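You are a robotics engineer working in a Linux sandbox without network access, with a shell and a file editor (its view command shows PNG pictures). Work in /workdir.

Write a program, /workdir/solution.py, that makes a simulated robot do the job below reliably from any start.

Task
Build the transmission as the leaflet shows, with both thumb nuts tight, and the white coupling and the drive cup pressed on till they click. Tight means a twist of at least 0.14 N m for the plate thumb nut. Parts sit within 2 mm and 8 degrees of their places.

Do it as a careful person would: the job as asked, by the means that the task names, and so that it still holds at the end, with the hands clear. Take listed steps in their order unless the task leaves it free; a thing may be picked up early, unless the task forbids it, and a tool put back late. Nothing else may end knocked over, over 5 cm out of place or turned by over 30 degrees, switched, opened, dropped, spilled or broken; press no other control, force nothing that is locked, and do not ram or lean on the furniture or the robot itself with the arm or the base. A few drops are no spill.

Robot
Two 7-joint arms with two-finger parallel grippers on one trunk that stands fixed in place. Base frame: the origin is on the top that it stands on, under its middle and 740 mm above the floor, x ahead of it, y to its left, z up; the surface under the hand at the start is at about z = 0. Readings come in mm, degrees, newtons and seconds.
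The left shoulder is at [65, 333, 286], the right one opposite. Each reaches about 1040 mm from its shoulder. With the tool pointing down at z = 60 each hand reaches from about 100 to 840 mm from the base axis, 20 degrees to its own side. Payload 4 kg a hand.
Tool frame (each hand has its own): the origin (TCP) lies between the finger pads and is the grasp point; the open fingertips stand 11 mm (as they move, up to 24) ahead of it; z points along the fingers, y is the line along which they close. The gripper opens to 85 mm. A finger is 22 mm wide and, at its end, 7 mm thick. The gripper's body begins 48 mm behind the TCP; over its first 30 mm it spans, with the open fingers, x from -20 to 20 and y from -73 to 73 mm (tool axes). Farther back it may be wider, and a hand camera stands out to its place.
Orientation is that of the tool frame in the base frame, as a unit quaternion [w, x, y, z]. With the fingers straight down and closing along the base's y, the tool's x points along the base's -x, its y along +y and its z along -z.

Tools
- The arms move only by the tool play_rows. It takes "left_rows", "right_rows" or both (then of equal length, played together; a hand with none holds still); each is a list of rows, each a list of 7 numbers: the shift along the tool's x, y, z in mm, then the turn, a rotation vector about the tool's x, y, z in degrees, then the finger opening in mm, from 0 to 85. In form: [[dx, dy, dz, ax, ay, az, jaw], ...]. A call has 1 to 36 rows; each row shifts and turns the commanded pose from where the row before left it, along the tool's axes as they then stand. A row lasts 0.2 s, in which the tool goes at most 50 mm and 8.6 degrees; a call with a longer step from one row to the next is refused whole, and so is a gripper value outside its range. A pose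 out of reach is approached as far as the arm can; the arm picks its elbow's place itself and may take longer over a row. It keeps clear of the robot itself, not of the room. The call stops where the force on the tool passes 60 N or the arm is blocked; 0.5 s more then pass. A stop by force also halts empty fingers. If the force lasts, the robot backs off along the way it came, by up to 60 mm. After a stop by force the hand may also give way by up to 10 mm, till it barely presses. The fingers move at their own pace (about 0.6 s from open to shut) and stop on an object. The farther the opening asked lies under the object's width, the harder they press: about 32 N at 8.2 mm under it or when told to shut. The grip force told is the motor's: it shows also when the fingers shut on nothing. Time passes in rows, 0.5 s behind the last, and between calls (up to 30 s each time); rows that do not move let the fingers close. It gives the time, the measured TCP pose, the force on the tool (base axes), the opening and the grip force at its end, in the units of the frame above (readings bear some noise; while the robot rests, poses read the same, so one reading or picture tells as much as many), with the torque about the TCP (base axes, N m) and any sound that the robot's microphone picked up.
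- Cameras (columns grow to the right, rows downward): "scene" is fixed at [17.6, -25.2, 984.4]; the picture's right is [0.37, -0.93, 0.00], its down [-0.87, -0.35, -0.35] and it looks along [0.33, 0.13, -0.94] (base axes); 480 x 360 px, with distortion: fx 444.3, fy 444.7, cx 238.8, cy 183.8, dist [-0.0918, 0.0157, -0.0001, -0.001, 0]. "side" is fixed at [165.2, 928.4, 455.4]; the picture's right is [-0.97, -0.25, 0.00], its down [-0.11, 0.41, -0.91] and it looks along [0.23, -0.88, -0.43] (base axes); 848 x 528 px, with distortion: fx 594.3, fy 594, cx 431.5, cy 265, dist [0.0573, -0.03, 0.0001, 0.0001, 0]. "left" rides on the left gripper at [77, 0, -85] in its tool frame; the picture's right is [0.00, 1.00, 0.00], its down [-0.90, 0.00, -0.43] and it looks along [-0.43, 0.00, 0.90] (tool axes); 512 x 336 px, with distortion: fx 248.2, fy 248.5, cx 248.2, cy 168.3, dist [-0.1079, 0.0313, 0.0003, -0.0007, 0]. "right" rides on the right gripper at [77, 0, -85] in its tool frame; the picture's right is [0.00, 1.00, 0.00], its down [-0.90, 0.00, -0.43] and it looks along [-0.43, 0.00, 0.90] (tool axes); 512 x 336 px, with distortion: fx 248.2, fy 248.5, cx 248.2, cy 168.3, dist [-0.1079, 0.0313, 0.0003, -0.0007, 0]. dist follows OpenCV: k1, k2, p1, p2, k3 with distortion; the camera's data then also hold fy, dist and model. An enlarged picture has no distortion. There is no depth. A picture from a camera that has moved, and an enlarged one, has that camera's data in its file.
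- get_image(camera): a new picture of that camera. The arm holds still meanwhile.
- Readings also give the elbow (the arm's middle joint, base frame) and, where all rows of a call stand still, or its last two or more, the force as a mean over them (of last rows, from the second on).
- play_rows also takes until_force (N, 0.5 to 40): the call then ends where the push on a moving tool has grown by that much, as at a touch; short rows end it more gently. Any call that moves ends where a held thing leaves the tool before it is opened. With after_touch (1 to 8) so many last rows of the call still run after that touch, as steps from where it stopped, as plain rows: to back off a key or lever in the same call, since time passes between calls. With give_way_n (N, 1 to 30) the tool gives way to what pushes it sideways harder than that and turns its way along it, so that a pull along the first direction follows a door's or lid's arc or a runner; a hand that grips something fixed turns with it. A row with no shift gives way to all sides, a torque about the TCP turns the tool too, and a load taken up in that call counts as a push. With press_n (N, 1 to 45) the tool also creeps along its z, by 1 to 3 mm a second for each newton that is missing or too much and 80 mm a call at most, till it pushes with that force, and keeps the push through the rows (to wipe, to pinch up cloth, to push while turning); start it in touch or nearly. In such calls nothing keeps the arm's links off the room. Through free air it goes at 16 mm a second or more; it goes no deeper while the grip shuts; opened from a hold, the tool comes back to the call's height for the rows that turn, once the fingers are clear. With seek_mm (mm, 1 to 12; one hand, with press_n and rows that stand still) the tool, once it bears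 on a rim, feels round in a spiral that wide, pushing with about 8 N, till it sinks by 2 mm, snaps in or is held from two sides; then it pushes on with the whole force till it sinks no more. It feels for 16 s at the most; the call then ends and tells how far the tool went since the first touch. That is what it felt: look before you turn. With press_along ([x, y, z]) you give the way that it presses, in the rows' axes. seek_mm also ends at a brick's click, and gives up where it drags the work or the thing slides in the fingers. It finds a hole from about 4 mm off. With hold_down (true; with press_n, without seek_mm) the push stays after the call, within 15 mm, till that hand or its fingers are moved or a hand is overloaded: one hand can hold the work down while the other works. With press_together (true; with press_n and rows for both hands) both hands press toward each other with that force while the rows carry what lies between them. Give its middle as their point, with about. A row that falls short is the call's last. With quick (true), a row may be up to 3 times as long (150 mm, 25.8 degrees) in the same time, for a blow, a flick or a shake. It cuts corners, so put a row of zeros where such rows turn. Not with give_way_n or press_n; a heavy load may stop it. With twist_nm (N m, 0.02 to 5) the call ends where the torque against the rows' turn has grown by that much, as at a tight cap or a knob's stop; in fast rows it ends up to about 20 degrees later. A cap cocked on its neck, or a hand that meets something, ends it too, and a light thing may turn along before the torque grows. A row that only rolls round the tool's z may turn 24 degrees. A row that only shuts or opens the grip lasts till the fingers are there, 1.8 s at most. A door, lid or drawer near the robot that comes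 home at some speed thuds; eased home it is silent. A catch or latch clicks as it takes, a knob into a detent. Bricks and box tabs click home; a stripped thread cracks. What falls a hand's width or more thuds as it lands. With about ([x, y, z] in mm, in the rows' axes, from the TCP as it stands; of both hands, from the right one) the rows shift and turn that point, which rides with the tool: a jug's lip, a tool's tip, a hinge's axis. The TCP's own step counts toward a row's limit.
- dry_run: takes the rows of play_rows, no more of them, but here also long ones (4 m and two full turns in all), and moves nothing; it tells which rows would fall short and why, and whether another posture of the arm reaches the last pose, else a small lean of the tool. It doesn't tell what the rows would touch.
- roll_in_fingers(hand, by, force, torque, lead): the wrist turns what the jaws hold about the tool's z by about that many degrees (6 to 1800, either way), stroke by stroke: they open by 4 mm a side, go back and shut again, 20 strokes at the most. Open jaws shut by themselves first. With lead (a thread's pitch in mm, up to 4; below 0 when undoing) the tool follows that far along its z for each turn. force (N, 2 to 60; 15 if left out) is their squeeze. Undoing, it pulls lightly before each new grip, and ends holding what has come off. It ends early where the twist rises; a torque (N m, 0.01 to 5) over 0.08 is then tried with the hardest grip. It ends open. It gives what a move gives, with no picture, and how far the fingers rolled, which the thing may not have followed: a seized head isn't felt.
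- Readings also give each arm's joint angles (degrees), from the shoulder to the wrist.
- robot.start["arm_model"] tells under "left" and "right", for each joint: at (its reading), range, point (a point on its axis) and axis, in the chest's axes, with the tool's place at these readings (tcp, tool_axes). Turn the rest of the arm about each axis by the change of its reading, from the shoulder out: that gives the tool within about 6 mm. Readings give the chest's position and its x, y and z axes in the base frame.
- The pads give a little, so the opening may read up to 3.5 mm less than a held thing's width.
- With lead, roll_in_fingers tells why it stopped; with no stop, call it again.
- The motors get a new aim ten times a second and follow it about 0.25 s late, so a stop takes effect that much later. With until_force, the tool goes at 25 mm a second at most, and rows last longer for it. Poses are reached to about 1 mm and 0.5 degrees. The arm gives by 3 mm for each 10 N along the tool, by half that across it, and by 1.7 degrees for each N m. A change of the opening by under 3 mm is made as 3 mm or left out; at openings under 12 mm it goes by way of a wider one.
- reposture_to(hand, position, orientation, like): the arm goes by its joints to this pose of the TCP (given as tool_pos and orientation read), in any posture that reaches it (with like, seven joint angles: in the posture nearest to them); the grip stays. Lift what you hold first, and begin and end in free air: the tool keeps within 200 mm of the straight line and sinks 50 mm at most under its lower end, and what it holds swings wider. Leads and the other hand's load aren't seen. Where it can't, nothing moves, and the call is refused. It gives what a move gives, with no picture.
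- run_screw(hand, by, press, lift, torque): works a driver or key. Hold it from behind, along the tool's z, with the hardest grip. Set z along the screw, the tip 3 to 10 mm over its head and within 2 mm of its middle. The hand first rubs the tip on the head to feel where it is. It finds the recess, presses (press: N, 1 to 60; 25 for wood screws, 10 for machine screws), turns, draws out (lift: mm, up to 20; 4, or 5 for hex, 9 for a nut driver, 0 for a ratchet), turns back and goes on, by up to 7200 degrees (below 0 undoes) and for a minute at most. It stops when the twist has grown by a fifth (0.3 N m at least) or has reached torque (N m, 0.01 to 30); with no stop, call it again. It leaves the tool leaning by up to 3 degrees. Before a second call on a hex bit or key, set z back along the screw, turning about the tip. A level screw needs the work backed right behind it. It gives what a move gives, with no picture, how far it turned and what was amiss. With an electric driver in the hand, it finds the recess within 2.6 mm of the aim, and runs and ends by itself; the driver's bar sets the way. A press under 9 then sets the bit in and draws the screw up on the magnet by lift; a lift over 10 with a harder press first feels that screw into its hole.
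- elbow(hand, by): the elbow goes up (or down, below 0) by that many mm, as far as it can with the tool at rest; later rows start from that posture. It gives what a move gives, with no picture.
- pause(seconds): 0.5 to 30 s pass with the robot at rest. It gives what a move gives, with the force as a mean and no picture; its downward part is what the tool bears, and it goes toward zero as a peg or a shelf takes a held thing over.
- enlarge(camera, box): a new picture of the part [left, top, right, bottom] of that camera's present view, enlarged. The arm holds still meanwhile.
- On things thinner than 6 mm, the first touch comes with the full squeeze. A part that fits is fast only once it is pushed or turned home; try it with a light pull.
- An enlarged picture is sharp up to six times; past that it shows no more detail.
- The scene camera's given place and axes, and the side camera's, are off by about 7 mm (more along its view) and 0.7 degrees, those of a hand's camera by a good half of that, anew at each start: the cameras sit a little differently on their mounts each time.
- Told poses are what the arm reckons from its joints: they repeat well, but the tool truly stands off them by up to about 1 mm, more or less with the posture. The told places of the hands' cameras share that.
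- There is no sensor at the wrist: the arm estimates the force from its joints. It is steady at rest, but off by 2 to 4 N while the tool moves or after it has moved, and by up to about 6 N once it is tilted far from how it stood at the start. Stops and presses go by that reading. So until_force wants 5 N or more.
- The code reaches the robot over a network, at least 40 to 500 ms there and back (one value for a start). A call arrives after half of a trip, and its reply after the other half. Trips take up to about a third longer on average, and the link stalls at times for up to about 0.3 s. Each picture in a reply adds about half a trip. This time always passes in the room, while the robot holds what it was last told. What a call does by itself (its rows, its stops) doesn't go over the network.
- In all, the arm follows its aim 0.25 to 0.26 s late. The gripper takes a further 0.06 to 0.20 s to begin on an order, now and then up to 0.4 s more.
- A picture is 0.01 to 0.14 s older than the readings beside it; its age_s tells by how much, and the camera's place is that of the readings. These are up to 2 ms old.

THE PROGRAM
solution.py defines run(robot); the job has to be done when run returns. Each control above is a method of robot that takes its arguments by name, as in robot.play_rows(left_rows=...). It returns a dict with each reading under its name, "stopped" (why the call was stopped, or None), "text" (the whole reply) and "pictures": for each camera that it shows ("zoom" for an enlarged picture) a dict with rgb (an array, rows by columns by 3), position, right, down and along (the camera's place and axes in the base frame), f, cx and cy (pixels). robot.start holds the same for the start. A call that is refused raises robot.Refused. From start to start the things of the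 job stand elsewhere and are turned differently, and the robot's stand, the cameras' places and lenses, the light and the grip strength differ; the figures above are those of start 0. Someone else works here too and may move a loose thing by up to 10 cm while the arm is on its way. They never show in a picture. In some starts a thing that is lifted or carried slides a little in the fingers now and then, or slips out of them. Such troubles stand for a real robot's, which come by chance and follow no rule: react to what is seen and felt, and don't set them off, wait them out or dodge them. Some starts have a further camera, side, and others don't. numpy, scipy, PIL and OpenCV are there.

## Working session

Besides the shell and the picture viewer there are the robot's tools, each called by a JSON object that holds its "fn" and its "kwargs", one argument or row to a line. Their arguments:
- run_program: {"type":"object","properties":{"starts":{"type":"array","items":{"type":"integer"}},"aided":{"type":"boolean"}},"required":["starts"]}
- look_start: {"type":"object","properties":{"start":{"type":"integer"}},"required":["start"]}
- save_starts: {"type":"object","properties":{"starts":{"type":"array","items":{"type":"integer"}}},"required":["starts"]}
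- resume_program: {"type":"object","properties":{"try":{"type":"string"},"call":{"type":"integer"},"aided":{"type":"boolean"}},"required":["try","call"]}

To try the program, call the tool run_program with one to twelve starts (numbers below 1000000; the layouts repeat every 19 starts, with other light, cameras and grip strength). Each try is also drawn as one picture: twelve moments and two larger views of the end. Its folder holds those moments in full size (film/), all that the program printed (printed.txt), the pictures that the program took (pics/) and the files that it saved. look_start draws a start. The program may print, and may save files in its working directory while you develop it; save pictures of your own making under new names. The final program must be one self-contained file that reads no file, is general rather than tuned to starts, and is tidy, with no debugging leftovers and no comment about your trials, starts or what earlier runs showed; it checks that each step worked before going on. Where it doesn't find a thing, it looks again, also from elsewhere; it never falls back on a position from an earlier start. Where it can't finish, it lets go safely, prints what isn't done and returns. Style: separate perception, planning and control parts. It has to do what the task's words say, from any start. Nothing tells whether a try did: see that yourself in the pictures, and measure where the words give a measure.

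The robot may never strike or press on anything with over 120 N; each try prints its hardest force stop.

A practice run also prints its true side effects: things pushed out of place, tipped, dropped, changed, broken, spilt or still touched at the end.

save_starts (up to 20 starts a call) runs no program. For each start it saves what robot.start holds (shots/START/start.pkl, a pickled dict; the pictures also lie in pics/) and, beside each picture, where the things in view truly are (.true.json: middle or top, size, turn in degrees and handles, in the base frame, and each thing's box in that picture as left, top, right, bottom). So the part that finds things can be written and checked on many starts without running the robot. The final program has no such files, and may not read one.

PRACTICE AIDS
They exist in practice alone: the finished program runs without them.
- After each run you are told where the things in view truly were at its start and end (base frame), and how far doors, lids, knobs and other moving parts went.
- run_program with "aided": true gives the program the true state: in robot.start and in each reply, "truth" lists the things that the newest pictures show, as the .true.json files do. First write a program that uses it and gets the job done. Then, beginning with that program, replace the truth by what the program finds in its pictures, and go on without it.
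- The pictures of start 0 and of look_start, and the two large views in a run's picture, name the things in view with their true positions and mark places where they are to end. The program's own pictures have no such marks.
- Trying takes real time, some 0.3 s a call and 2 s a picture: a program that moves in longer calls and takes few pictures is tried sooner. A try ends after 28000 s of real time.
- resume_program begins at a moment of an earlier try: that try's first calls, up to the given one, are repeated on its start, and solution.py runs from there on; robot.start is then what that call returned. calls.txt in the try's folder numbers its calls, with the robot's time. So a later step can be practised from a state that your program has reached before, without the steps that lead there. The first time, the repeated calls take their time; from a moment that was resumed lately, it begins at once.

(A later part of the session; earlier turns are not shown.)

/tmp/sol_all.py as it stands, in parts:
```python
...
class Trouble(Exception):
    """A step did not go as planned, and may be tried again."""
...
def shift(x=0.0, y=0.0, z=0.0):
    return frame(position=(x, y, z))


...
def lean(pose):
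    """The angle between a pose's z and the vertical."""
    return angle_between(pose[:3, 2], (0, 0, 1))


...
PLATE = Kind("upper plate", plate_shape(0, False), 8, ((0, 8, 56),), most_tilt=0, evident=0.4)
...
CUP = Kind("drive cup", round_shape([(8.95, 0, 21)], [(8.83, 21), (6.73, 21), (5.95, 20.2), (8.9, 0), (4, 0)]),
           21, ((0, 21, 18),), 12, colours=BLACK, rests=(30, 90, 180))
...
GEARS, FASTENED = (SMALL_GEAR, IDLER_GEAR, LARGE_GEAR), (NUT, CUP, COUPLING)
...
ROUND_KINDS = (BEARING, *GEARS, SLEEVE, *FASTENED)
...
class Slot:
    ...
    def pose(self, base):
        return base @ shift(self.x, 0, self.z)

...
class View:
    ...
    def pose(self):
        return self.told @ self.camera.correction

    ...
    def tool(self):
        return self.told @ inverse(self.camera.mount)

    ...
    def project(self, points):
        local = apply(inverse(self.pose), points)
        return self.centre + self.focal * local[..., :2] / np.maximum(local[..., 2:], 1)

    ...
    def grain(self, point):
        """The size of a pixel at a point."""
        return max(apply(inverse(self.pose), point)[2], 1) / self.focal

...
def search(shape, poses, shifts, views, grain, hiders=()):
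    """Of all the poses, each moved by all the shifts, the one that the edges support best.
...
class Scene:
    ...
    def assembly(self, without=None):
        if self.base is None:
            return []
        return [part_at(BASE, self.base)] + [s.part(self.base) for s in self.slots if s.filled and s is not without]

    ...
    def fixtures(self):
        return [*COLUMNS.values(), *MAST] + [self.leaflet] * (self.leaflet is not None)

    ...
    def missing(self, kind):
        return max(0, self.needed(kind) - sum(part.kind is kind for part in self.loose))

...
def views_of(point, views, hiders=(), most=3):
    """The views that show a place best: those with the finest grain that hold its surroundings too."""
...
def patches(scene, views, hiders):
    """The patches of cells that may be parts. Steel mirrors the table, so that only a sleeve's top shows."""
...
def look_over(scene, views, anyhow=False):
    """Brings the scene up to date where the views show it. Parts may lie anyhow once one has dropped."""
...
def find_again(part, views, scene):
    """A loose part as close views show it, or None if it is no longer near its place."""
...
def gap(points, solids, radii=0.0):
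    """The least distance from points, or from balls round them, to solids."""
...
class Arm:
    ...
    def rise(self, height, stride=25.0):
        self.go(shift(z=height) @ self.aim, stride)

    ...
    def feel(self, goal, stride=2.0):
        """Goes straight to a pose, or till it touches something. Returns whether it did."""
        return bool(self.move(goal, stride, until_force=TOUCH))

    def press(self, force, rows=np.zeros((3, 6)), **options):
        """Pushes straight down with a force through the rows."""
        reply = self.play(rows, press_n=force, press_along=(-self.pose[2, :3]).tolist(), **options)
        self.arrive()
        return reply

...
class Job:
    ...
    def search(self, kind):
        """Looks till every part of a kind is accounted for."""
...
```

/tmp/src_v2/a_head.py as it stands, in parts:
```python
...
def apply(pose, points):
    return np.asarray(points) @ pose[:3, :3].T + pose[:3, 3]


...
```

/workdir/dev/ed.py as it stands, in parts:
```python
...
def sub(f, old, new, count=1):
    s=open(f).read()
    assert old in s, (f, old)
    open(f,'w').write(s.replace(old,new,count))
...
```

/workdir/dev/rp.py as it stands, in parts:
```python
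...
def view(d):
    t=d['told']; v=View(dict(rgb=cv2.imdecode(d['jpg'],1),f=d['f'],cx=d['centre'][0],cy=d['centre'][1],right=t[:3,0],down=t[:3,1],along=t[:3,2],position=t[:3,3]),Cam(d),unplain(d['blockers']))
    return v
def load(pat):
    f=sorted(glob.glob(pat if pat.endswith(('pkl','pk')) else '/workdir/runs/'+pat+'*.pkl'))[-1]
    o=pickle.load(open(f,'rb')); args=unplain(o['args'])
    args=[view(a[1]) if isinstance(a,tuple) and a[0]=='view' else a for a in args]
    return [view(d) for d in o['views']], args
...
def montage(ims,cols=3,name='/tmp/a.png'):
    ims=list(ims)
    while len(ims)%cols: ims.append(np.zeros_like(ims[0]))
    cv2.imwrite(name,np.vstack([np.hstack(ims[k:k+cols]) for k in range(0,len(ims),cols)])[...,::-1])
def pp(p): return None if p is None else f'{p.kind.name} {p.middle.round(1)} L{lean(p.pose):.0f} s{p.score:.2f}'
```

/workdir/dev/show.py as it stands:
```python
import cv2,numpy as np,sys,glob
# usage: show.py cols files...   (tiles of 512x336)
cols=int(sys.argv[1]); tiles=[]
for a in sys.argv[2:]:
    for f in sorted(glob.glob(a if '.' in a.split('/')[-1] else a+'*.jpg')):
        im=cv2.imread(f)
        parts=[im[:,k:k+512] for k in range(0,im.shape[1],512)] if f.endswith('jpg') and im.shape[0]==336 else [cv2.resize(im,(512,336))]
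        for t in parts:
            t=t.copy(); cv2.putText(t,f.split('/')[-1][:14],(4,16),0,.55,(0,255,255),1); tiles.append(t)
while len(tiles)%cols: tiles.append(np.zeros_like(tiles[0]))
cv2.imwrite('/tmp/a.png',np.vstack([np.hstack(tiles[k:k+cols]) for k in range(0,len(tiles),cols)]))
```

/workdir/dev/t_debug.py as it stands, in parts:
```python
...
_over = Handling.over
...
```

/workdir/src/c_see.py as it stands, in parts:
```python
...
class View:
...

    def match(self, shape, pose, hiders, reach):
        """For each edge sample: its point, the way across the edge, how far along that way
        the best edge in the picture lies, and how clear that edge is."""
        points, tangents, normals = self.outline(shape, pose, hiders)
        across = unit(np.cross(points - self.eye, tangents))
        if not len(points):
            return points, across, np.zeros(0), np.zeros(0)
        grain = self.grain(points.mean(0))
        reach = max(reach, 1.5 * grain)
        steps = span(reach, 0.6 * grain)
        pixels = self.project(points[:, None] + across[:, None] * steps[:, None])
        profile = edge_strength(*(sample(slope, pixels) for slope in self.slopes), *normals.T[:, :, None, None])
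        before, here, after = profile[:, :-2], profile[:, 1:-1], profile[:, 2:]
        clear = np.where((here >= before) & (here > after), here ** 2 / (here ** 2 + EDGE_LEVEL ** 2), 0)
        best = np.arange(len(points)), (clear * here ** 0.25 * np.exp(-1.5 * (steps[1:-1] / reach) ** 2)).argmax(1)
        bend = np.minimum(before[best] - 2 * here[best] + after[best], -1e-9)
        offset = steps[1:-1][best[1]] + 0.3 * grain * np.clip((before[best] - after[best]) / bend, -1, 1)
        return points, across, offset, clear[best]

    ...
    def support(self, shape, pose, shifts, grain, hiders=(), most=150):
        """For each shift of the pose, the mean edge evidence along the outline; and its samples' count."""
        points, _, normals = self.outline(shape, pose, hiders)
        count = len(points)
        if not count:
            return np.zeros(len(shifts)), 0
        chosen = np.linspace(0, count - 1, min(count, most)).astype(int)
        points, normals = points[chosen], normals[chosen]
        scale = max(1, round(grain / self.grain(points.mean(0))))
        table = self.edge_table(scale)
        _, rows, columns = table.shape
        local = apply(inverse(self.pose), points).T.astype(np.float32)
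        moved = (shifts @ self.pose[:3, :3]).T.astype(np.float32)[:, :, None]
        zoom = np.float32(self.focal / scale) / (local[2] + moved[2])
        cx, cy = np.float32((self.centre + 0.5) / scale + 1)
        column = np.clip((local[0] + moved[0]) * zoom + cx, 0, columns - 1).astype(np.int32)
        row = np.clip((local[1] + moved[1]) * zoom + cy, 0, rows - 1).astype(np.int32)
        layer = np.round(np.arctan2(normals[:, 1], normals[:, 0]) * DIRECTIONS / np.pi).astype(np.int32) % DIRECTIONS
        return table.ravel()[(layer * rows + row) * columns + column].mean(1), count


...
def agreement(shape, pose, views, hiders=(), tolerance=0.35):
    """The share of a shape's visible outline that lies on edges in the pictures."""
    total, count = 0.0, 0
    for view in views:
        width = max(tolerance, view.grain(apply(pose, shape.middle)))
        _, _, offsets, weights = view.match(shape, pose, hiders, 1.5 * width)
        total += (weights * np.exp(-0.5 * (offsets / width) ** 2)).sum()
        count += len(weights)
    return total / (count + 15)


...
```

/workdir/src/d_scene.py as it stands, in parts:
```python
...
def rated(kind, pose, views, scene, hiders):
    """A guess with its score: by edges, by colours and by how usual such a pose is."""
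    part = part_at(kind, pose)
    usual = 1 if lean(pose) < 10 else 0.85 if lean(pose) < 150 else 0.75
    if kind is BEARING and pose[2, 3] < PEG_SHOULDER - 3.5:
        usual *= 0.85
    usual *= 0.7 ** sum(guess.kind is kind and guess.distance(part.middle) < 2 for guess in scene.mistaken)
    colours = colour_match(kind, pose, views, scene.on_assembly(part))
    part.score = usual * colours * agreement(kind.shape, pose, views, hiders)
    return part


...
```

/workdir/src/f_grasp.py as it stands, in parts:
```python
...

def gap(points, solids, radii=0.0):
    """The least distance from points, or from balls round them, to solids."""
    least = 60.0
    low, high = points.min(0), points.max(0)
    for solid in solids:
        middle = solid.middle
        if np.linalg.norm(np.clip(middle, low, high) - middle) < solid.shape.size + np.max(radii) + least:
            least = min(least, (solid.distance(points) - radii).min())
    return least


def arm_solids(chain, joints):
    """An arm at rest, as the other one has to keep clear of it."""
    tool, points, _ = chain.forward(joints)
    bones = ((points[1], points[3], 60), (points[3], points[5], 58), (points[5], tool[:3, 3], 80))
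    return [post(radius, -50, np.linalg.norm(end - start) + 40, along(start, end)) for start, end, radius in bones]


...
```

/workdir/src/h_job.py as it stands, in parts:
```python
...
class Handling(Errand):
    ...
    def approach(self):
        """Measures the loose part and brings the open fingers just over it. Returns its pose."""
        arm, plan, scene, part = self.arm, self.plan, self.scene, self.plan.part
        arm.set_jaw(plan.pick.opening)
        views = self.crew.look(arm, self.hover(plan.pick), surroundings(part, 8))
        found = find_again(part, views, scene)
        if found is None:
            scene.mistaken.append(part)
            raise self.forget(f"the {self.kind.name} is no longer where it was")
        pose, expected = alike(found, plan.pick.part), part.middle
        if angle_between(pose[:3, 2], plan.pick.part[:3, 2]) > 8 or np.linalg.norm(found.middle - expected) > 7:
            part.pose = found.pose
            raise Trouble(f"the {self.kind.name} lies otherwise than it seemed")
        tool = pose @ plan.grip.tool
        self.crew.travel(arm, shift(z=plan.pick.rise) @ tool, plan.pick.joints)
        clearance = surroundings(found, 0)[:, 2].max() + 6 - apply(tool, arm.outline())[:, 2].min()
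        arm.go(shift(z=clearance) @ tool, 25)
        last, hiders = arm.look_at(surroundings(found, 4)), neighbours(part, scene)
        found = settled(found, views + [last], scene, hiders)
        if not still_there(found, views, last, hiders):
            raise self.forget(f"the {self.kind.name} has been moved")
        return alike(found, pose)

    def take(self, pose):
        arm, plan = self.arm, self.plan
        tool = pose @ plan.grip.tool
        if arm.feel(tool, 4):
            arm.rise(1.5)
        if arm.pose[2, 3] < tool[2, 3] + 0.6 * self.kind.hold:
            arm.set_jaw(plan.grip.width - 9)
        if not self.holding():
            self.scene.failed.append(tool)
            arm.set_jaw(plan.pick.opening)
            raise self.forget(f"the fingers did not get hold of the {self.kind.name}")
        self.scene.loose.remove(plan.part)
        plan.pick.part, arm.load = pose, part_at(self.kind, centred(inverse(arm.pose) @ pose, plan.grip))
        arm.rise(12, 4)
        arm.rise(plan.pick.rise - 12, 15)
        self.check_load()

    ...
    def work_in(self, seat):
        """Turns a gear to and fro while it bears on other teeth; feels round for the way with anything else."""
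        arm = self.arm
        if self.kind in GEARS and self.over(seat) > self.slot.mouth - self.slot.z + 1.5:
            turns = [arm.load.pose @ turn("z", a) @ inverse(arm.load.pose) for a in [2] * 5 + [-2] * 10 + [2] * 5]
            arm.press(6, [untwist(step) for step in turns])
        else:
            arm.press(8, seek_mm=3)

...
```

```bash
cd /workdir; grep -h -E "slot d[0-9]+ .*(coupling|drive cup) misfit" runs/017_*/printed.txt | sed -E 's/.*s (coupling|drive cup) misfit/\1/; s/truth.*//' | paste - - - - | cut -c1-200; grep -n "" runs/017_start47/log.txt | tail -32 | cut -d: -f2- | cut -c1-330 | grep -v reposture
```

```text
drive cup [0.5  1.89 0.77] s0.34 	drive cup [0.07 1.01 0.83] s0.33 	coupling [0.2  4.57 0.44] s0.45 	coupling [0.06 0.19 0.58] s0.45 
drive cup [0.22 0.94 1.56] s0.34 	drive cup [0.83 0.15 1.36] s0.38 	coupling [0.46 3.84 0.17] s0.53 	coupling [ 0.44 -0.47  0.29] s0.53 
drive cup [0.16 1.73 1.16] s0.33 	drive cup [0.3  1.2  1.06] s0.33 	coupling [0.18 3.74 0.62] s0.49 	coupling [0.06 0.15 0.68] s0.50 
drive cup [0.43 1.97 0.64] s0.42 	drive cup [0.37 1.01 0.91] s0.45 	coupling [0.55 4.49 0.3 ] s0.47 	coupling [ 0.5  -0.14  0.94] s0.50 
drive cup [0.17 2.19 0.59] s0.40 	drive cup [0.33 1.09 0.76] s0.40 	coupling [0.55 4.39 0.45] s0.49 	coupling [0.96 0.22 2.73] s0.51 
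drive cup [0.73 2.39 0.74] s0.40 	drive cup [0.98 1.29 2.18] s0.45 	coupling [0.24 5.16 0.71] s0.46 	coupling [0.43 0.48 0.18] s0.48 
drive cup [0.53 1.26 4.9 ] s0.35 	drive cup [0.8  0.25 2.16] s0.36 	coupling [0.68 4.54 0.07] s0.60 	coupling [ 0.23 -0.38  0.99] s0.57 
drive cup [0.6  1.94 0.83] s0.34 	drive cup [0.47 0.77 0.35] s0.36 	coupling [0.65 3.44 1.07] s0.55 	coupling [ 0.59 -0.82  0.53] s0.51 
drive cup [0.57 1.96 1.85] s0.43 	drive cup [0.08 0.7  0.86] s0.42 	coupling [0.17 4.35 0.45] s0.49 	coupling [0.03 0.29 0.22] s0.50 
drive cup [0.2  2.63 0.46] s0.35 	drive cup [0.17 1.   1.15] s0.38 	coupling [0.59 2.91 0.31] s0.56 	coupling [ 0.22 -0.55  0.31] s0.55 
drive cup [0.87 2.47 2.38] s0.48 	drive cup [0.25 0.88 0.69] s0.45 	coupling [0.29 4.14 0.53] s0.47 	coupling [ 0.3  -0.29  0.75] s0.50 
drive cup [0.58 2.22 0.71] s0.38 	drive cup [0.28 0.87 0.79] s0.36 	coupling [0.98 1.43 5.64] s0.51 	coupling [ 0.5  -0.33  0.44] s0.52 
554 t1103.0 play_rows left [-31.28  32.   -29.89   0.07  -0.31   0.33] 0.0 {} -> [296.8 -29.7 144.8] F[ 2.5 -0.7  1.1] M[0.08 0.45 0.01] w0.0 {}
556 t1104.4 play_rows left [ -0.07 -63.77   0.06  -0.13   0.04  -0.01] 0.0 {} -> [342.4  14.7 145.6] F[1.  0.  0.2] M[-0.06  0.21 -0.23] w0.0 {}
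558 t1107.6 play_rows left [0. 0. 0. 0. 0. 0.] 32.0 {} -> [342.   15.  144.7] F[1.5 0.  0.7] M[ 0.15  0.23 -0.07] w32.0 {}
561 t1117.6 play_rows left [ 36.84 -65.25  -6.54  -0.11  -0.04  -0.06] 32.0 {} -> [  79.4 -210.   126.4] F[1.3 1.2 1.1] M[-0.08  0.29 -0.23] w32.0 {}
563 t1118.7 play_rows left [-0.84 -0.53  0.56  0.09  0.03  0.  ] 32.0 {} -> [  79.7 -211.   126.4] F[1.8 1.9 1.4] M[-0.16  0.36 -0.2 ] w32.0 {}
564 t1120.1 play_rows left [14.23 -0.03 80.55  0.03  0.02  0.  ] 32.0 {} -> [  79.4 -210.9   44.6] F[2.3 1.2 1.8] M[-0.1   0.34  0.02] w32.0 {}
566 t1122.0 play_rows left [ 3.02  0.07 17.69 -0.02  0.02  0.01] 32.0 {'until_force': 6.0} -> [  79.6 -210.7   26.1] F[1.8 1.7 1.6] M[-0.05  0.32 -0.28] w32.0 {}
567 t1123.2 play_rows left [0. 0. 0. 0. 0. 0.] 7.0 {} -> [  79.6 -211.1   26.3] F[0.9 2.3 1.4] M[-0.2  -0.04 -0.11] w16.0 {}
568 t1124.4 play_rows left [ -2.09   0.01 -11.82   0.    -0.    -0.  ] 7.0 {} -> [  79.6 -211.3   38.7] F[ 1.3  0.9 -0.3] M[-0.02  0.21 -0.08] w16.0 {}
569 t1126.2 play_rows left [-15.3    0.13 -86.28  -0.    -0.     0.  ] 7.0 {} -> [  80.  -211.4  125.9] F[ 1.5  1.1 -0.1] M[-0.25  0.34 -0.29] w16.0 {}
573 t1130.4 play_rows left [52.29 52.98 -9.08  0.07 -0.11 -0.06] 7.0 {} -> [336.3  39.5 126.1] F[2.8 1.5 2.2] M[-0.32  0.41 -0.08] w16.0 {}
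575 t1131.6 play_rows left [-0.25  0.54  3.45 -0.14  0.05 -0.02] 7.0 {} -> [337.4  39.7 122.6] F[2.4 1.7 2.6] M[-0.14  0.61 -0.25] w16.0 {}
576 t1132.5 play_rows left [ 0.95  0.01  4.73 -0.05  0.05 -0.02] 7.0 {} -> [336.9  40.6 117.9] F[2.  1.7 1.3] M[-0.21  0.31 -0.09] w16.0 {}
579 t1134.0 play_rows left [ 1.98 -0.22 11.74 -0.06 -0.07 -0.01] 7.0 {} -> [337.1  39.6 106. ] F[1.9 1.6 1.6] M[-0.07  0.27 -0.13] w16.0 {}
580 t1136.0 play_rows left [ 3.08  0.02 16.91 -0.04  0.04 -0.02] 7.0 {'until_force': 6.0} -> [337.2  38.9  98.7] F[1.5 1.8 2.5] M[-0.16  0.22 -0.08] w16.0 {'stopped': "stopped in row 7 (left hand): the force on the tool changed by as much as was asked; the commanded pose now lies on the row's line, as far along as the tool got",
581 t1153.2 play_rows left [0. 0. 0. 0. 0. 0.] 7.0 {'press_n': 8, 'seek_mm': 3} -> [336.8  38.2  95.2] F[4.2 2.2 7.2] M[ 0.01  0.1  -0.21] w16.0 {'the left tool went since the first touch': [-0.9, -1.1, -2.7]}
582 t1154.7 play_rows left [0. 0. 0. 0. 0. 0.] 24.0 {} -> [336.8  38.5  95.6] F[1.9 0.7 1. ] M[-0.15  0.22 -0.28] w24.0 {}
583 t1155.7 play_rows left [ -5.37   0.09 -29.22  -0.    -0.    -0.  ] 24.0 {} -> [334.8  37.4 122. ] F[1.9 1.3 0.6] M[-0.16  0.39 -0.13] w24.0 {}
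584 t1157.3 play_rows left [0. 0. 0. 0. 0. 0.] 0.0 {} -> [334.8  37.6 121.7] F[2.  1.6 0.8] M[-0.18  0.33 -0.35] w0.0 {}
585 t1158.6 play_rows left [-32.53  72.55 -13.45  -1.27  10.41 -15.31] 0.0 {} -> [377.5 104.7 139. ] F[2.4 0.1 2.4] M[-0.08  0.41 -0.01] w0.0 {}
587 t1160.0 play_rows left [ -7.57 -65.54  -0.02   0.06  -0.2    0.23] 0.0 {} -> [385.2  38.5 138.1] F[1.7 1.3 0. ] M[-0.23  0.17 -0.11] w0.0 {}
589 t1161.5 play_rows left [44.75  0.17 -5.12  0.08 -0.06  0.11] 0.0 {} -> [340.9  38.5 144.2] F[1.8 0.7 0.9] M[-0.04  0.21 -0.02] w0.0 {}
590 t1162.5 play_rows left [ 0.09  0.02 19.45  0.05  0.12 -0.03] 0.0 {} -> [340.2  38.5 123.5] F[1.  1.  1.3] M[-0.24  0.18 -0.08] w0.0 {}
591 t1165.2 play_rows left [-0.09  0.02 17.81 -0.01  0.02 -0.02] 0.0 {'until_force': 6.0} -> [341.1  38.6 109.3] F[2.8 3.  2.4] M[-0.4   0.49  0.1 ] w0.0 {'stopped': "stopped in row 9 (left hand): the force on the tool changed by as much as was asked; the commanded pose now lies on the row's line, as far along as the tool got", 
592 t1166.4 play_rows left [0. 0. 0. 0. 0. 0.] 0.0 {'press_n': 20} -> [341.6  38.1 105.1] F[ 2.   3.1 14. ] M[-0.19  0.58 -0.12] w0.0 {'heard': 'snap'}
593 t1167.2 play_rows left [0. 0. 0. 0. 0. 0.] 0.0 {} -> [341.6  38.1 105.1] F[ 2.   3.  13.8] M[-0.19  0.56 -0.14] w0.0 {}
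594 t1168.2 play_rows left [ -0.11  -0.11 -18.93  -0.     0.    -0.  ] 0.0 {} -> [341.4  38.6 118.9] F[2.  1.  0.6] M[-0.22  0.48 -0.02] w0.0 {}
595 t1169.5 play_rows left [-36.66  64.89 -20.11  -0.22   0.17   0.  ] 0.0 {} -> [377.9 103.8 139.1] F[2.8 0.9 1.4] M[-0.08  0.29 -0.08] w0.0 {}
597 t1170.8 play_rows left [ -7.59 -65.07   0.03   0.06  -0.2   -0.06] 0.0 {} -> [385.2  37.8 138.2] F[ 1.3 -0.3  1.1] M[ 0.07  0.26 -0.09] w0.0 {}
```

```bash
cd /workdir; sed -n '1,6p;62,72p' runs/017_start51/printed.txt | cut -c1-900; python3 dev/show.py 3 runs/017_start51/d062 runs/017_start51/d067
```

```text
[60 t114]   cal d001 6 [321.15  89.64  -0.  ] lean 0.0 hd -103.5 [-2.19 -2.42  3.62 -0.26 -0.11 -0.09] mount [ 77.02  -0.06 -84.33] bias [-1.2  -0.41 -0.  ]
[73 t161]   cal d002 6 [322.67  91.21  -0.  ] lean 0.0 hd -103.7 [-2.91  0.35 -7.36  0.01  0.08  0.57] mount [ 76.94  -0.26 -84.97] bias [ 0.    1.17 -0.01]
[73 t161]   over d003 38.7s 32 views; missing [] new upper plate [ 398. -150.   20.] L0 s0.87 T; bearing [244. 321.  18.] L0 s0.70 T; bearing [296. 321.  18.] L0 s0.70 T; bearing [244. 377.  18.] L0 s0.68 T; bearing [296. 377.  18.] L0 s0.68 T; thumb nut [ 163. -271.    7.] L0 s0.67 T; bearing [244. 265.  18.] L0 s0.67 T; thumb nut [ 117. -236.    7.] L0 s0.67 T; bearing [296. 265.  18.] L0 s0.67 T; drive cup [ 317. -184.   18.] L0 s0.59 ; idler gear [226. 479.  24.] L0 s0.50 T; small gear [193. 180.  28.] L0 s0.48 T; sleeve [421.  22.  16.] L0 s0.47 T; coupling [ 248. -183.   14.] L0 s0.43 T; large gear [539. 354.  28.] L0 s0.40 T; sleeve [524. 269.   8.] L93 s0.32 ;
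[73 t161] PLAN lower motor bearing 4.9s right from [244.04 320.75  18.16] lean 0 tilt 0 w 22 open 38 cost 2.3 
[79 t210]   again bearing d004 0.1s [242.42 318.35  14.1 ] lean 0.1 hd -0.0 moved [-1.63 -2.4  -0.56] s0.86 truth[sealed bearing d[-1.59 -0.65 -0.4 ] tilt0]
[82 t214]   there True [242.46 318.35  14.03] 0.76/0.87 d005
[250 t497]   base d050 0.1s [322.66  90.92  -0.3 ] lean 0.1 hd -103.7 moved [-0.09 -0.44 -0.45] s0.80
[250 t497]   slot d051 0.2s large gear misfit [0.56 1.   0.23] s0.34 truth[large gear d[-0.15  1.35  1.02] tilt0]
[256 t520]   again sleeve d052 0.3s [523.9  253.16   5.31] lean 91.8 hd -90.4 moved [-0.32 -0.46 -2.95] s0.36 
[256 t520] PLAN sleeve at the motor end 1.0s left from [420.51  22.13  15.6 ] lean 0 tilt 0 w 15.5 open 31.5 cost 0.0 
[261 t529]   again sleeve d053 0.1s [420.25  20.97   0.03] lean 0.2 hd -0.0 moved [-0.31 -1.21 -0.08] s0.77 truth[pillar sleeve d[ 0.2   0.93 -0.48] tilt0]
[264 t533]   there True [420.34  20.91   0.13] 0.53/0.77 d054
[269 t541]   hand d055 0.1s foot [-0.58  0.27 41.53] change [-0.16  0.27 -0.05] [-0.18  0.2  -0.  ] s0.73
[273 t546]   base d056 0.3s [322.67  91.44  -0.2 ] lean 0.1 hd -103.8 moved [0.01 0.52 0.1 ] s0.75
[277 t551]   hand d057 0.1s foot [-0.5   0.26 41.52] change [ 0.07 -0.02 -0.01] [ 0.01  0.14 -0.  ] s0.70
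[277 t551]   seat d058 vs base [ 0.11  0.12 -0.08] alone [-0.26 -0.68  0.06]
[279 t560]   touch sleeve over 0.3 [ 0.1  -0.31] F [-0.4 -0.2  3.7]
```

View /tmp/a.png

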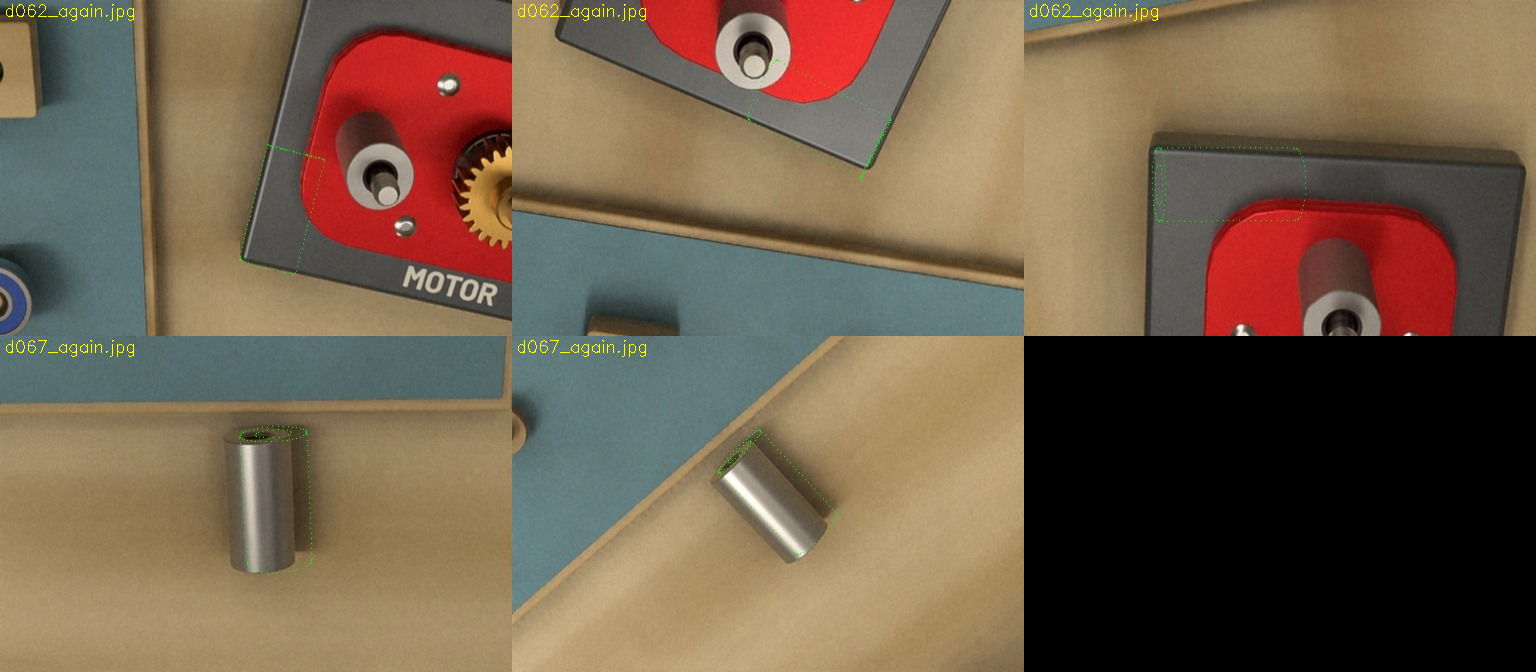

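```bash
cd /workdir; ls runs/017_start51 | grep -v -E "^d[0-9]|state"; ls shots; ls runs/017_start51/pics | head -5; python3 - <<'E'
import json,glob
for f in sorted(glob.glob('/workdir/runs/017_start51/pics/000*true.json')+glob.glob('/workdir/shots/13/pics/*scene*true.json')):
    d=json.load(open(f)); print(f)
    for t in (d if isinstance(d,list) else d.get('things',d)):
        if 'sleeve' in str(t): print(t)
E
```

```text
calls.txt
film
film.png
log.txt
pics
printed.txt
solution.py
0
1
10
11
12
13
14
15
16
17
18
2
3
4
5
6
7
8
9
000_left.json
000_left.png
000_right.json
000_right.png
000_scene.json
/workdir/shots/13/pics/000_scene.true.json
{'name': 'pillar sleeve', 'centre': [183.0, 279.0, 8.0], 'size': [16.0, 15.0, 31.0], 'yaw': 93.0, 'tilt': 90, 'foot_top_z': [-3.0, 18.0], 'box': [154, 222, 164, 237]}
{'name': 'pillar sleeve', 'centre': [420.0, 20.0, 16.0], 'size': [16.0, 15.0, 31.0], 'yaw': -46.0, 'tilt': 0, 'foot_top_z': [0.0, 31.0], 'box': [283, 150, 291, 161]}
```

```bash
cd /workdir/dev; cat > /tmp/t1.py <<'E'
from rp import *
views,(scene,*_)=load('017_start51/d003')
import cv2
ims=[]
for p in ([183,279,8.],[524,269,8.]):
    vs=views_of(np.array(p),views,scene.fixtures())
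    for v in vs:
        c=v.project(np.array([p]))[0].astype(int); r=70
        im=np.pad(v.rgb,((r,r),(r,r),(0,0)))[c[1]:c[1]+2*r,c[0]:c[0]+2*r]
        cl=np.pad(v.colours,r)[c[1]:c[1]+2*r,c[0]:c[0]+2*r]
        pal=np.array([[200,160,100],[0,150,150],[255,0,0],[0,0,255],[255,220,0],[150,150,150],[0,0,0],[255,255,255],[255,0,255]],np.uint8)
        ims.append(cv2.resize(np.hstack([im,pal[cl]]),(512,256),interpolation=cv2.INTER_NEAREST))
    while len(ims)%3: ims.append(ims[-1]*0)
v2,_=load('017_start51/d052')
ims+=[cv2.resize(v.rgb,(512,256)) for v in v2]
montage(ims)
hid=scene.fixtures()+scene.assembly()
for c in patches(scene,views,hid): print(c.mean(0).round(),len(c),end='; ')
E
cp /tmp/t1.py t1_.py; python3 t1_.py
```

```text
[541. 358.  14.] 1091; [224. 483.  14.] 595; [192. 180.  14.] 436; [244. 378.  14.] 416; [243. 265.  14.] 410; [295. 379.  14.] 400; [518. 244.  14.] 441; [ 120. -235.   14.] 357; [ 164. -271.   14.] 357; [295. 321.  14.] 370; [243. 319.  14.] 363; [516. 157.  14.] 378; [295. 264.  14.] 342; [184. 281.  14.] 344; [417.  21.  14.] 326; [ 318. -185.   14.] 294; [514.  65.  14.] 270; [ 247. -184.   14.] 265; [ 7. 56. 14.] 249; [  93. -290.   34.] 725; [ 577. -149.   34.] 698; [28. 53. 34.] 570; [ 32. -51.  34.] 503; [381. 572.  34.] 478; [494. 483.  34.] 246; 
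```

View /tmp/a.png

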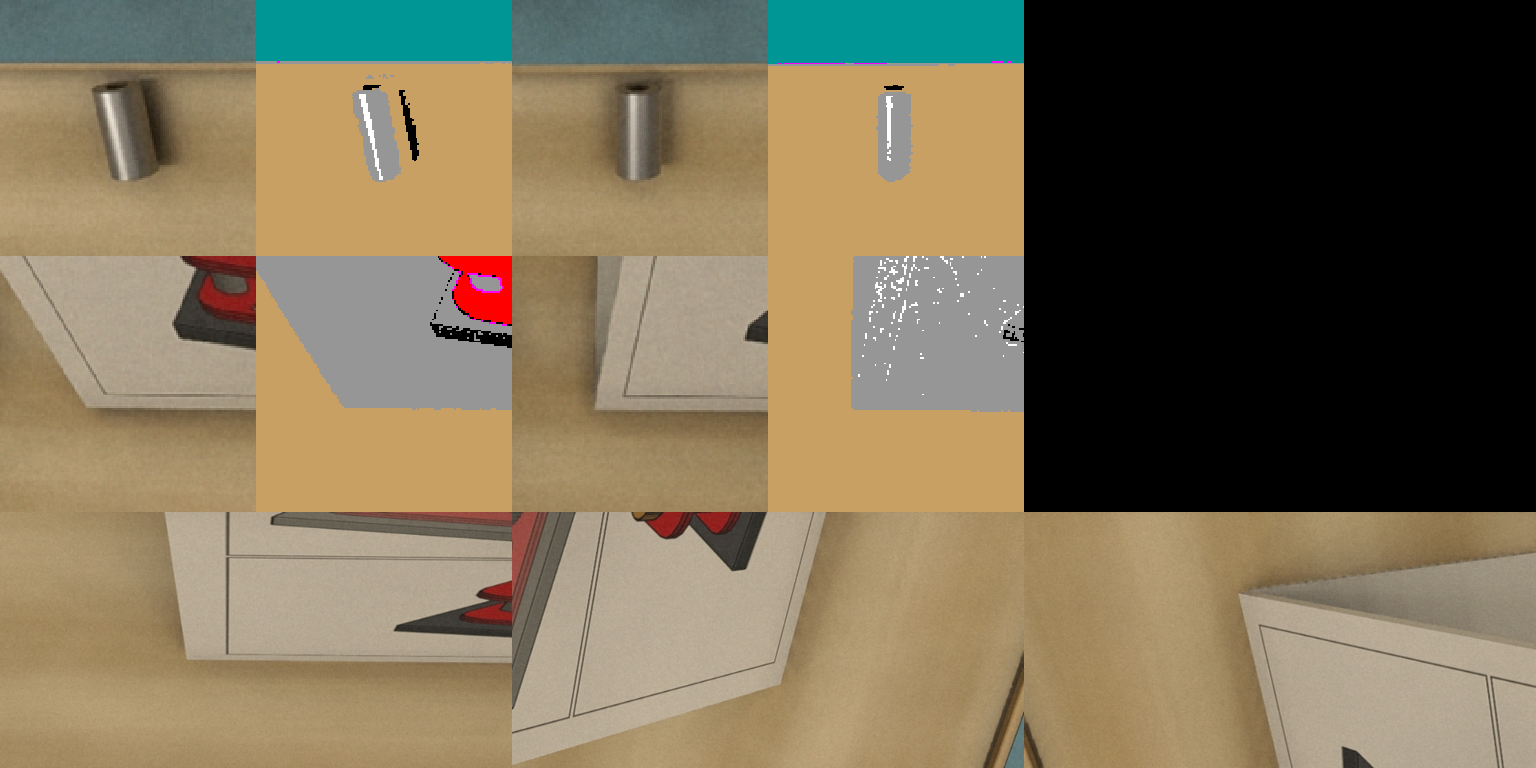

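```bash
cd /workdir/dev; cp -r ../src /tmp/src_v3; cat > reg.py <<'E'
# regression of the first survey against the truth:  reg.py RUNPREFIX...
from rp import *
import json
from multiprocessing import Pool
NAME={'sealed bearing':'bearing','pillar sleeve':'sleeve','plate thumb nut':'thumb nut'}
def truth(lay):
    T={}
    for f in glob.glob(f'/workdir/shots/{lay}/pics/*.true.json'):
        d=json.load(open(f))
        for t in (d if isinstance(d,list) else d.get('things',d)):
            if 'centre' in t: T[(t['name'],tuple(t['centre']))]=t
    return list(T.values())
def one(d):
    f=sorted(glob.glob(d+'/d00*_over.pkl'))
    if not f: return ''
    views,(scene,*_)=load(f[0]); lay=int(d.split('start')[-1])%19; T=truth(lay)
    t0=time.process_time(); look_over(scene,views); out=[]; low=[]
    for p in scene.loose:
        near=[t for t in T if np.linalg.norm(np.array(t['centre'])-p.middle)<7]
        ok=near and (p.kind.name.split()[0] in NAME.get(near[0]['name'],near[0]['name'])) or p.kind is CUP and not near
        if not ok: out.append('FALSE '+pp(p))
        elif p.score<0.42 or lean(p.pose)>10: low.append(f'{p.kind.name[:9]} {p.score:.2f}'+'L'*(lean(p.pose)>10))
    return f"{d.split('/')[-1]} lay{lay} {time.process_time()-t0:.0f}s miss {[k.name for k in (*ROUND_KINDS,PLATE) if scene.missing(k)]} {out} low: {', '.join(low)}"
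if __name__=='__main__':
    ds=[d for a in sys.argv[1:] for d in sorted(glob.glob(f'/workdir/runs/{a}*'))]
    with Pool(2) as p:
        for r in p.imap(one,ds): print(r,flush=True)
E
export OMP_NUM_THREADS=1 OPENBLAS_NUM_THREADS=1; time python3 reg.py 017 016 011
```

```text
017_start39 lay1 46s miss [] [] low: sleeve 0.47L, large gea 0.24
017_start41 lay3 35s miss [] [] low: large gea 0.42, sleeve 0.41L
017_start42 lay4 41s miss [] [] low: coupling 0.42, large gea 0.39
017_start43 lay5 56s miss [] [] low: small gea 0.45L, large gea 0.32
017_start45 lay7 47s miss [] [] low: idler gea 0.39, large gea 0.35
017_start46 lay8 46s miss [] [] low: sleeve 0.49L
017_start47 lay9 43s miss [] [] low: small gea 0.45L, coupling 0.41
017_start48 lay10 48s miss [] [] low: sleeve 0.44L
017_start49 lay11 57s miss [] [] low: thumb nut 0.58L, large gea 0.42
017_start50 lay12 32s miss [] [] low: 
017_start51 lay13 40s miss [] ['FALSE sleeve [524.5 269.1   7.8] L93 s0.32'] low: large gea 0.40
017_start52 lay14 31s miss [] ['FALSE coupling [ 202.6 -418.1    7. ] L0 s0.57'] low: 
016_start0 lay0 53s miss [] [] low: large gea 0.40
016_start1 lay1 37s miss [] [] low: sleeve 0.45L, large gea 0.31
016_start11 lay11 59s miss [] [] low: thumb nut 0.54L, idler gea 0.42, large gea 0.38
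016_start21 lay2 45s miss [] [] low: large gea 0.40
016_start22 lay3 40s miss [] [] low: sleeve 0.42L
016_start25 lay6 51s miss [] [] low: sleeve 0.42, coupling 0.39, idler gea 0.37
016_start27 lay8 54s miss [] [] low: sleeve 0.43L, large gea 0.38
016_start5 lay5 39s miss [] [] low: small gea 0.46L



real	8m0.353s
user	15m1.549s
sys	0m1.788s
```

```bash
cd /workdir/dev; cat ed.py; cat > t2_.py <<'E'
from rp import *
cases=['017_start46/d100','017_start46/d101','017_start46/d107','017_start46/d108','017_start46/d110','017_start46/d114','017_start51/d052','017_start51/d062','017_start51/d063','017_start51/d064','|',
'017_start51/d067','017_start51/d068','017_start42/d138','017_start42/d139','017_start46/d124','017_start51/d110']
import re
for f in sorted(glob.glob('/workdir/runs/01[67]*/printed.txt')):
    for l in open(f):
        m=re.search(r'again .* (d\d+) .* lean (\S+) .*truth',l)
        if m and float(m[2])>12: cases.append(f.split('/')[-2]+'/'+m[1])
for c in dict.fromkeys(cases):
    if c=='|': print(); continue
    views,(part,scene)=load(c)
    part=min(scene.loose,key=lambda p:np.linalg.norm(p.middle-part.middle))
    print(c[2:].replace('start',''),pp(find_again(part,views,scene)),end=' | ',flush=True)
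E
export OMP_NUM_THREADS=1 OPENBLAS_NUM_THREADS=1; python3 t2_.py > /tmp/t2_before.txt; cat /tmp/t2_before.txt
```

```text
A,B,C,D,E,F,G,H=['/workdir/src/'+n for n in ('a_head.py','b_kit.py','c_see.py','d_scene.py','e_plan.py','f_grasp.py','g_arm.py','h_job.py')]
T='/workdir/dev/t_debug.py'
def sub(f, old, new, count=1):
    s=open(f).read()
    assert old in s, (f, old)
    open(f,'w').write(s.replace(old,new,count))
def between(f, start, end, new):
    s=open(f).read(); a=s.index(start); b=s.index(end,a+1) if end else len(s)
    open(f,'w').write(s[:a]+new+s[b:])
7_46/d100 bearing [249.9 -45.7  39.2] L86 s0.23 | 7_46/d101 bearing [253.5 -33.5  76. ] L67 s0.23 | 7_46/d107 bearing [250.4 -27.4  29.3] L86 s0.25 | 7_46/d108 bearing [256.3 -19.2  74. ] L97 s0.28 | 7_46/d110 bearing [264.5 -16.8  72.8] L40 s0.31 | 7_46/d114 bearing [249.8  73.3  19.7] L86 s0.34 | 7_51/d052 sleeve [524.1 268.7   4.8] L92 s0.36 | 7_51/d062 sleeve [320.3 184.6  16.3] L76 s0.20 | 7_51/d063 sleeve [318.6 173.9  41. ] L42 s0.21 | 7_51/d064 sleeve [329.3 180.5  15.6] L0 s0.22 | 
7_51/d067 sleeve [183.3 276.1  10.6] L90 s0.34 | 7_51/d068 sleeve [182.4 279.6   7.8] L90 s0.60 | 7_42/d138 thumb nut [277.4 -46.   73.1] L26 s0.57 | 7_42/d139 thumb nut [277.8 -45.5  72.8] L26 s0.53 | 7_46/d124 bearing [287.   44.4  62.6] L0 s0.79 | 7_51/d110 bearing [265.4 289.5  10.4] L0 s0.67 | 6_1/d047 large gear [464.6 356.   25. ] L37 s0.39 | 6_1/d048 large gear [464.8 356.4  25. ] L37 s0.29 | 6_1/d056 sleeve [238.  140.2   8.3] L89 s0.56 | 6_1/d065 sleeve [237.5 140.4   7.5] L90 s0.57 | 6_1/d120 thumb nut [ 402.1 -117.5   16.6] L91 s0.57 | 6_11/d126 thumb nut [ 281.8 -357.    10.9] L34 s0.53 | 6_11/d137 thumb nut [ 282.1 -355.9   10.6] L35 s0.41 | 6_21/d047 large gear [  2.4 240.6  24.7] L36 s0.28 | 6_22/d056 sleeve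 [236.3 233.7  10.1] L82 s0.39 | 6_27/d069 sleeve [245.  404.    8.2] L92 s0.53 | 7_39/d044 large gear [464.5 358.2  25.1] L36 s0.34 | 7_39/d045 large gear [465.  358.4  24.9] L37 s0.28 | 7_39/d053 sleeve [238.3 142.8   8. ] L89 s0.57 | 7_39/d062 sleeve [238.3 143.1   8. ] L90 s0.57 | 7_41/d062 sleeve [235.3 235.1   7.8] L90 s0.47 | 7_41/d071 sleeve [234.9 233.3   7.6] L90 s0.52 | 7_41/d075 sleeve [198.5  41.    7.8] L90 s0.61 | 7_43/d036 small gear [139.  286.8  12.5] L89 s0.48 | 7_43/d040 small gear [152.2 122.2  12.5] L89 s0.45 | 7_43/d041 small gear [152.1 122.   12.4] L90 s0.43 | 7_46/d052 sleeve [243.1 402.6   8. ] L91 s0.51 | 7_46/d065 sleeve [244.2 401.5   7.9] L90 s0.56 | 7_47/d028 small gear [212.8 140.8  19.5] L93 s0.44 | 7_47/d029 small gear [214.1 140.9  19.7] L90 s0.46 | 7_48/d052 sleeve [301.5 406.5   8. ] L89 s0.60 | 7_48/d061 sleeve [301.7 405.9   7.9] L90 s0.64 | 7_49/d112 thumb nut [ 281.7 -356.5   10.6] L34 s0.55 | 7_49/d123 thumb nut [ 282.  -356.5   10.3] L32 s0.43 | 
```

```bash
cd /workdir/dev; python3 - <<'E'
from ed import *
sub(C,'''    def match(self, shape, pose, hiders, reach):''','''    def distinct(self, points):
        """Which samples count as evidence: one of those that fall together, as on a face that is seen edge-on."""
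        if not len(points):
            return np.zeros(0, int)
        cells = np.round(self.project(points) * self.grain(points.mean(0)) / 1.1)
        return np.sort(np.unique(cells @ (1, 1e5), return_index=True)[1])

    def match(self, shape, pose, hiders, reach):''')
sub(C,'''        count = len(points)
        if not count:
            return np.zeros(len(shifts)), 0
        chosen = np.linspace(0, count - 1, min(count, most)).astype(int)
''','''        chosen = self.distinct(points)
        count = len(chosen)
        if not count:
            return np.zeros(len(shifts)), 0
        chosen = chosen[np.linspace(0, count - 1, min(count, most)).astype(int)]
''')
sub(C,'''        _, _, offsets, weights = view.match(shape, pose, hiders, 1.5 * width)
        total += (weights * np.exp(-0.5 * (offsets / width) ** 2)).sum()
        count += len(weights)
''','''        points, _, offsets, weights = view.match(shape, pose, hiders, 1.5 * width)
        evidence = (weights * np.exp(-0.5 * (offsets / width) ** 2))[view.distinct(points)]
        total, count = total + evidence.sum(), count + len(evidence)
''')
sub(D,'''    usual *= 0.7 ** sum(''','''    if gap(apply(pose, kind.shape.edges[::3, :3]), hiders) < -4.5:
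        usual *= 0.5
    usual *= 0.7 ** sum(''')
# gap moves to geometry
s=open(F).read(); a=s.index('def gap('); b=s.index('def arm_solids')
g=s[a:b]; open(F,'w').write(s[:a]+s[b:])
open(A,'a').write('\n\n'+g.rstrip('\n')+'\n')
E
tail -32 ../src/a_head.py | head -20;  export OMP_NUM_THREADS=1 OPENBLAS_NUM_THREADS=1; python3 t2_.py
```

```text
@dataclass(eq=False)
class Solid:
    shape: Shape
    pose: np.ndarray

    @property
    def middle(self):
        return apply(self.pose, self.shape.middle)

    def corners(self):
        return apply(self.pose, self.shape.corners())

    def distance(self, points):
        return self.shape.distance(apply(inverse(self.pose), points))

    def hides(self, points, eye, margin=0.7):
        back = inverse(self.pose)
        return self.shape.hides(apply(back, points), apply(back, eye), margin)

7_46/d100 None | 7_46/d101 None | 7_46/d107 None | 7_46/d108 None | 7_46/d110 None | 7_46/d114 bearing [250.   77.6  23.7] L87 s0.23 | 7_51/d052 None | 7_51/d062 None | 7_51/d063 sleeve [318.6 173.9  41. ] L42 s0.20 | 7_51/d064 sleeve [328.1 180.7  16.3] L0 s0.22 | 
7_51/d067 sleeve [184.2 276.   11.4] L93 s0.35 | 7_51/d068 sleeve [182.4 279.6   7.9] L90 s0.57 | 7_42/d138 thumb nut [277.4 -46.   73.1] L26 s0.56 | 7_42/d139 thumb nut [277.8 -45.5  72.8] L26 s0.53 | 7_46/d124 bearing [287.   44.4  62.6] L0 s0.79 | 7_51/d110 bearing [265.4 289.5  10.4] L0 s0.67 | 6_1/d047 large gear [464.6 356.   25. ] L37 s0.38 | 6_1/d048 large gear [464.8 356.4  25. ] L37 s0.29 | 6_1/d056 sleeve [238.  140.2   8.3] L89 s0.58 | 6_1/d065 sleeve [237.5 140.4   7.5] L90 s0.56 | 6_1/d120 thumb nut [ 402.1 -117.5   16.6] L91 s0.59 | 6_11/d126 thumb nut [ 281.8 -357.    10.9] L34 s0.53 | 6_11/d137 thumb nut [ 282.1 -355.9   10.6] L35 s0.41 | 6_21/d047 large gear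 [  2.4 240.6  24.7] L36 s0.27 | 6_22/d056 sleeve [236.3 233.7  10.1] L82 s0.40 | 6_27/d069 sleeve [245.  404.    8.2] L92 s0.55 | 7_39/d044 large gear [464.5 358.2  25.1] L36 s0.33 | 7_39/d045 large gear [465.  358.4  24.9] L37 s0.28 | 7_39/d053 sleeve [238.3 142.8   8. ] L89 s0.60 | 7_39/d062 sleeve [238.3 143.1   8. ] L90 s0.56 | 7_41/d062 sleeve [235.3 235.1   7.8] L90 s0.49 | 7_41/d071 sleeve [234.9 233.3   7.6] L90 s0.51 | 7_41/d075 sleeve [198.5  41.    7.8] L90 s0.60 | 7_43/d036 small gear [139.  286.8  12.4] L89 s0.49 | 7_43/d040 small gear [152.2 122.2  12.5] L89 s0.43 | 7_43/d041 small gear [152.1 122.   12.3] L90 s0.41 | 7_46/d052 sleeve [243.1 402.6   8. ] L89 s0.52 | 7_46/d065 sleeve [244.2 401.6   7.9] L90 s0.58 | 7_47/d028 small gear [212.8 140.8  19.5] L93 s0.46 | 7_47/d029 small gear [214.1 140.9  19.7] L90 s0.44 | 7_48/d052 sleeve [301.5 406.5   8. ] L89 s0.61 | 7_48/d061 sleeve [301.7 405.9   7.9] L90 s0.63 | 7_49/d112 thumb nut [ 281.7 -356.5   10.7] L35 s0.55 | 7_49/d123 thumb nut [ 282.  -356.5   10.3] L32 s0.43 | 
```

```bash
cd /workdir/dev; python3 - <<'E'
from ed import *
sub(H,'''            part.pose = found.pose
            raise Trouble(f"the {self.kind.name} lies''','''            part.pose, part.unsure = found.pose, found.score < 0.3
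            raise Trouble(f"the {self.kind.name} lies''')
sub(H,'''            arm.rise(1.5)
        if arm.pose''','''            arm.rise(1.5)
        elif (lag := arm.pose[2, 3] - tool[2, 3]) > 0.4:
            arm.feel(shift(z=-lag) @ tool)
        if arm.pose''')
sub(H,'''        """Turns a gear to and fro while it bears on other teeth; feels round for the way with anything else."""
        arm = self.arm
        if self.kind in GEARS''','''        """Pushes on what is to be fastened, turns a gear to and fro while it bears on other teeth,
        and feels round for the way with anything else."""
        arm = self.arm
        if self.kind in FASTENED:
            arm.press(8)
        elif self.kind in GEARS''')
E
export OMP_NUM_THREADS=1 OPENBLAS_NUM_THREADS=1; time python3 reg.py 017_start51 017_start39 017_start45 016_start25
```

```text
017_start51 lay13 41s miss [] [] low: large gea 0.39, sleeve 0.33L
017_start39 lay1 45s miss [] [] low: sleeve 0.47L, large gea 0.24
017_start45 lay7 52s miss [] [] low: coupling 0.39, idler gea 0.37, large gea 0.33
016_start25 lay6 52s miss [] [] low: idler gea 0.37, coupling 0.35
real	1m41.699s
user	3m10.094s
sys	0m0.518s
```

```bash
cd /workdir; python3 - <<'E'
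import glob,re
for f in sorted(glob.glob('runs/01[1-7]*/log.txt')):
    L=[l for l in open(f)]
    t0=None;n=0;prev=None
    for i,l in enumerate(L):
        m=re.match(r'(\d+) t(\S+) (\w+) (\w+) .*?-> \[(.*?)\].* w(\S+)',l)
        if not m: continue
        t=float(m[2]); p=[float(x) for x in m[5].split()]
        z=re.search(r'play_rows \w+ \[0\. 0\. 0\. 0\. 0\. 0\.\] (\S+) \{\}',l)
        if z and float(m[6])-float(z[1])>5: t0=t;p0=p;c0=int(m[1]);w=float(m[6]);n+=1
        if 'held thing left' in l and t0:
            print(f.split('/')[1][:3],f.split('/')[1][9:],f'grasp#{n} w{w:.0f} dt {t-t0:.1f} calls+{int(m[1])-c0} {m[3][:4]} dz {p[2]-p0[2]:.0f} dxy {((p[0]-p0[0])**2+(p[1]-p0[1])**2)**.5:.0f}')
E
```

```text
012 0 grasp#5 w7 dt 2.8 calls+2 play dz 89 dxy 0
014 0 grasp#10 w21 dt 8.4 calls+6 play dz 86 dxy 197
014 21 grasp#3 w21 dt 9.9 calls+8 play dz 85 dxy 330
016 0 grasp#2 w21 dt 5.8 calls+4 repo dz 89 dxy 151
016 0 grasp#7 w8 dt 3.1 calls+2 play dz 72 dxy 0
016 0 grasp#13 w21 dt 5.3 calls+4 repo dz 89 dxy 68
016 1 grasp#1 w21 dt 2.6 calls+2 play dz 76 dxy 0
016 1 grasp#15 w20 dt 4.0 calls+4 play dz 99 dxy 5
016 27 grasp#1 w21 dt 13.8 calls+13 play dz 10 dxy 216
016 27 grasp#4 w7 dt 3.1 calls+2 play dz 89 dxy 1
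017 41 grasp#5 w8 dt 2.6 calls+2 play dz 66 dxy 1
017 41 grasp#12 w56 dt 2.9 calls+2 play dz 87 dxy 1
017 46 grasp#9 w56 dt 3.1 calls+2 play dz 68 dxy 0
017 46 grasp#12 w21 dt 13.5 calls+9 play dz 82 dxy 242
017 51 grasp#10 w21 dt 69.4 calls+29 play dz 4 dxy 123
017 51 grasp#12 w22 dt 7.8 calls+4 repo dz 95 dxy 103
017 52 grasp#13 w20 dt 3.0 calls+2 play dz 55 dxy 0
```

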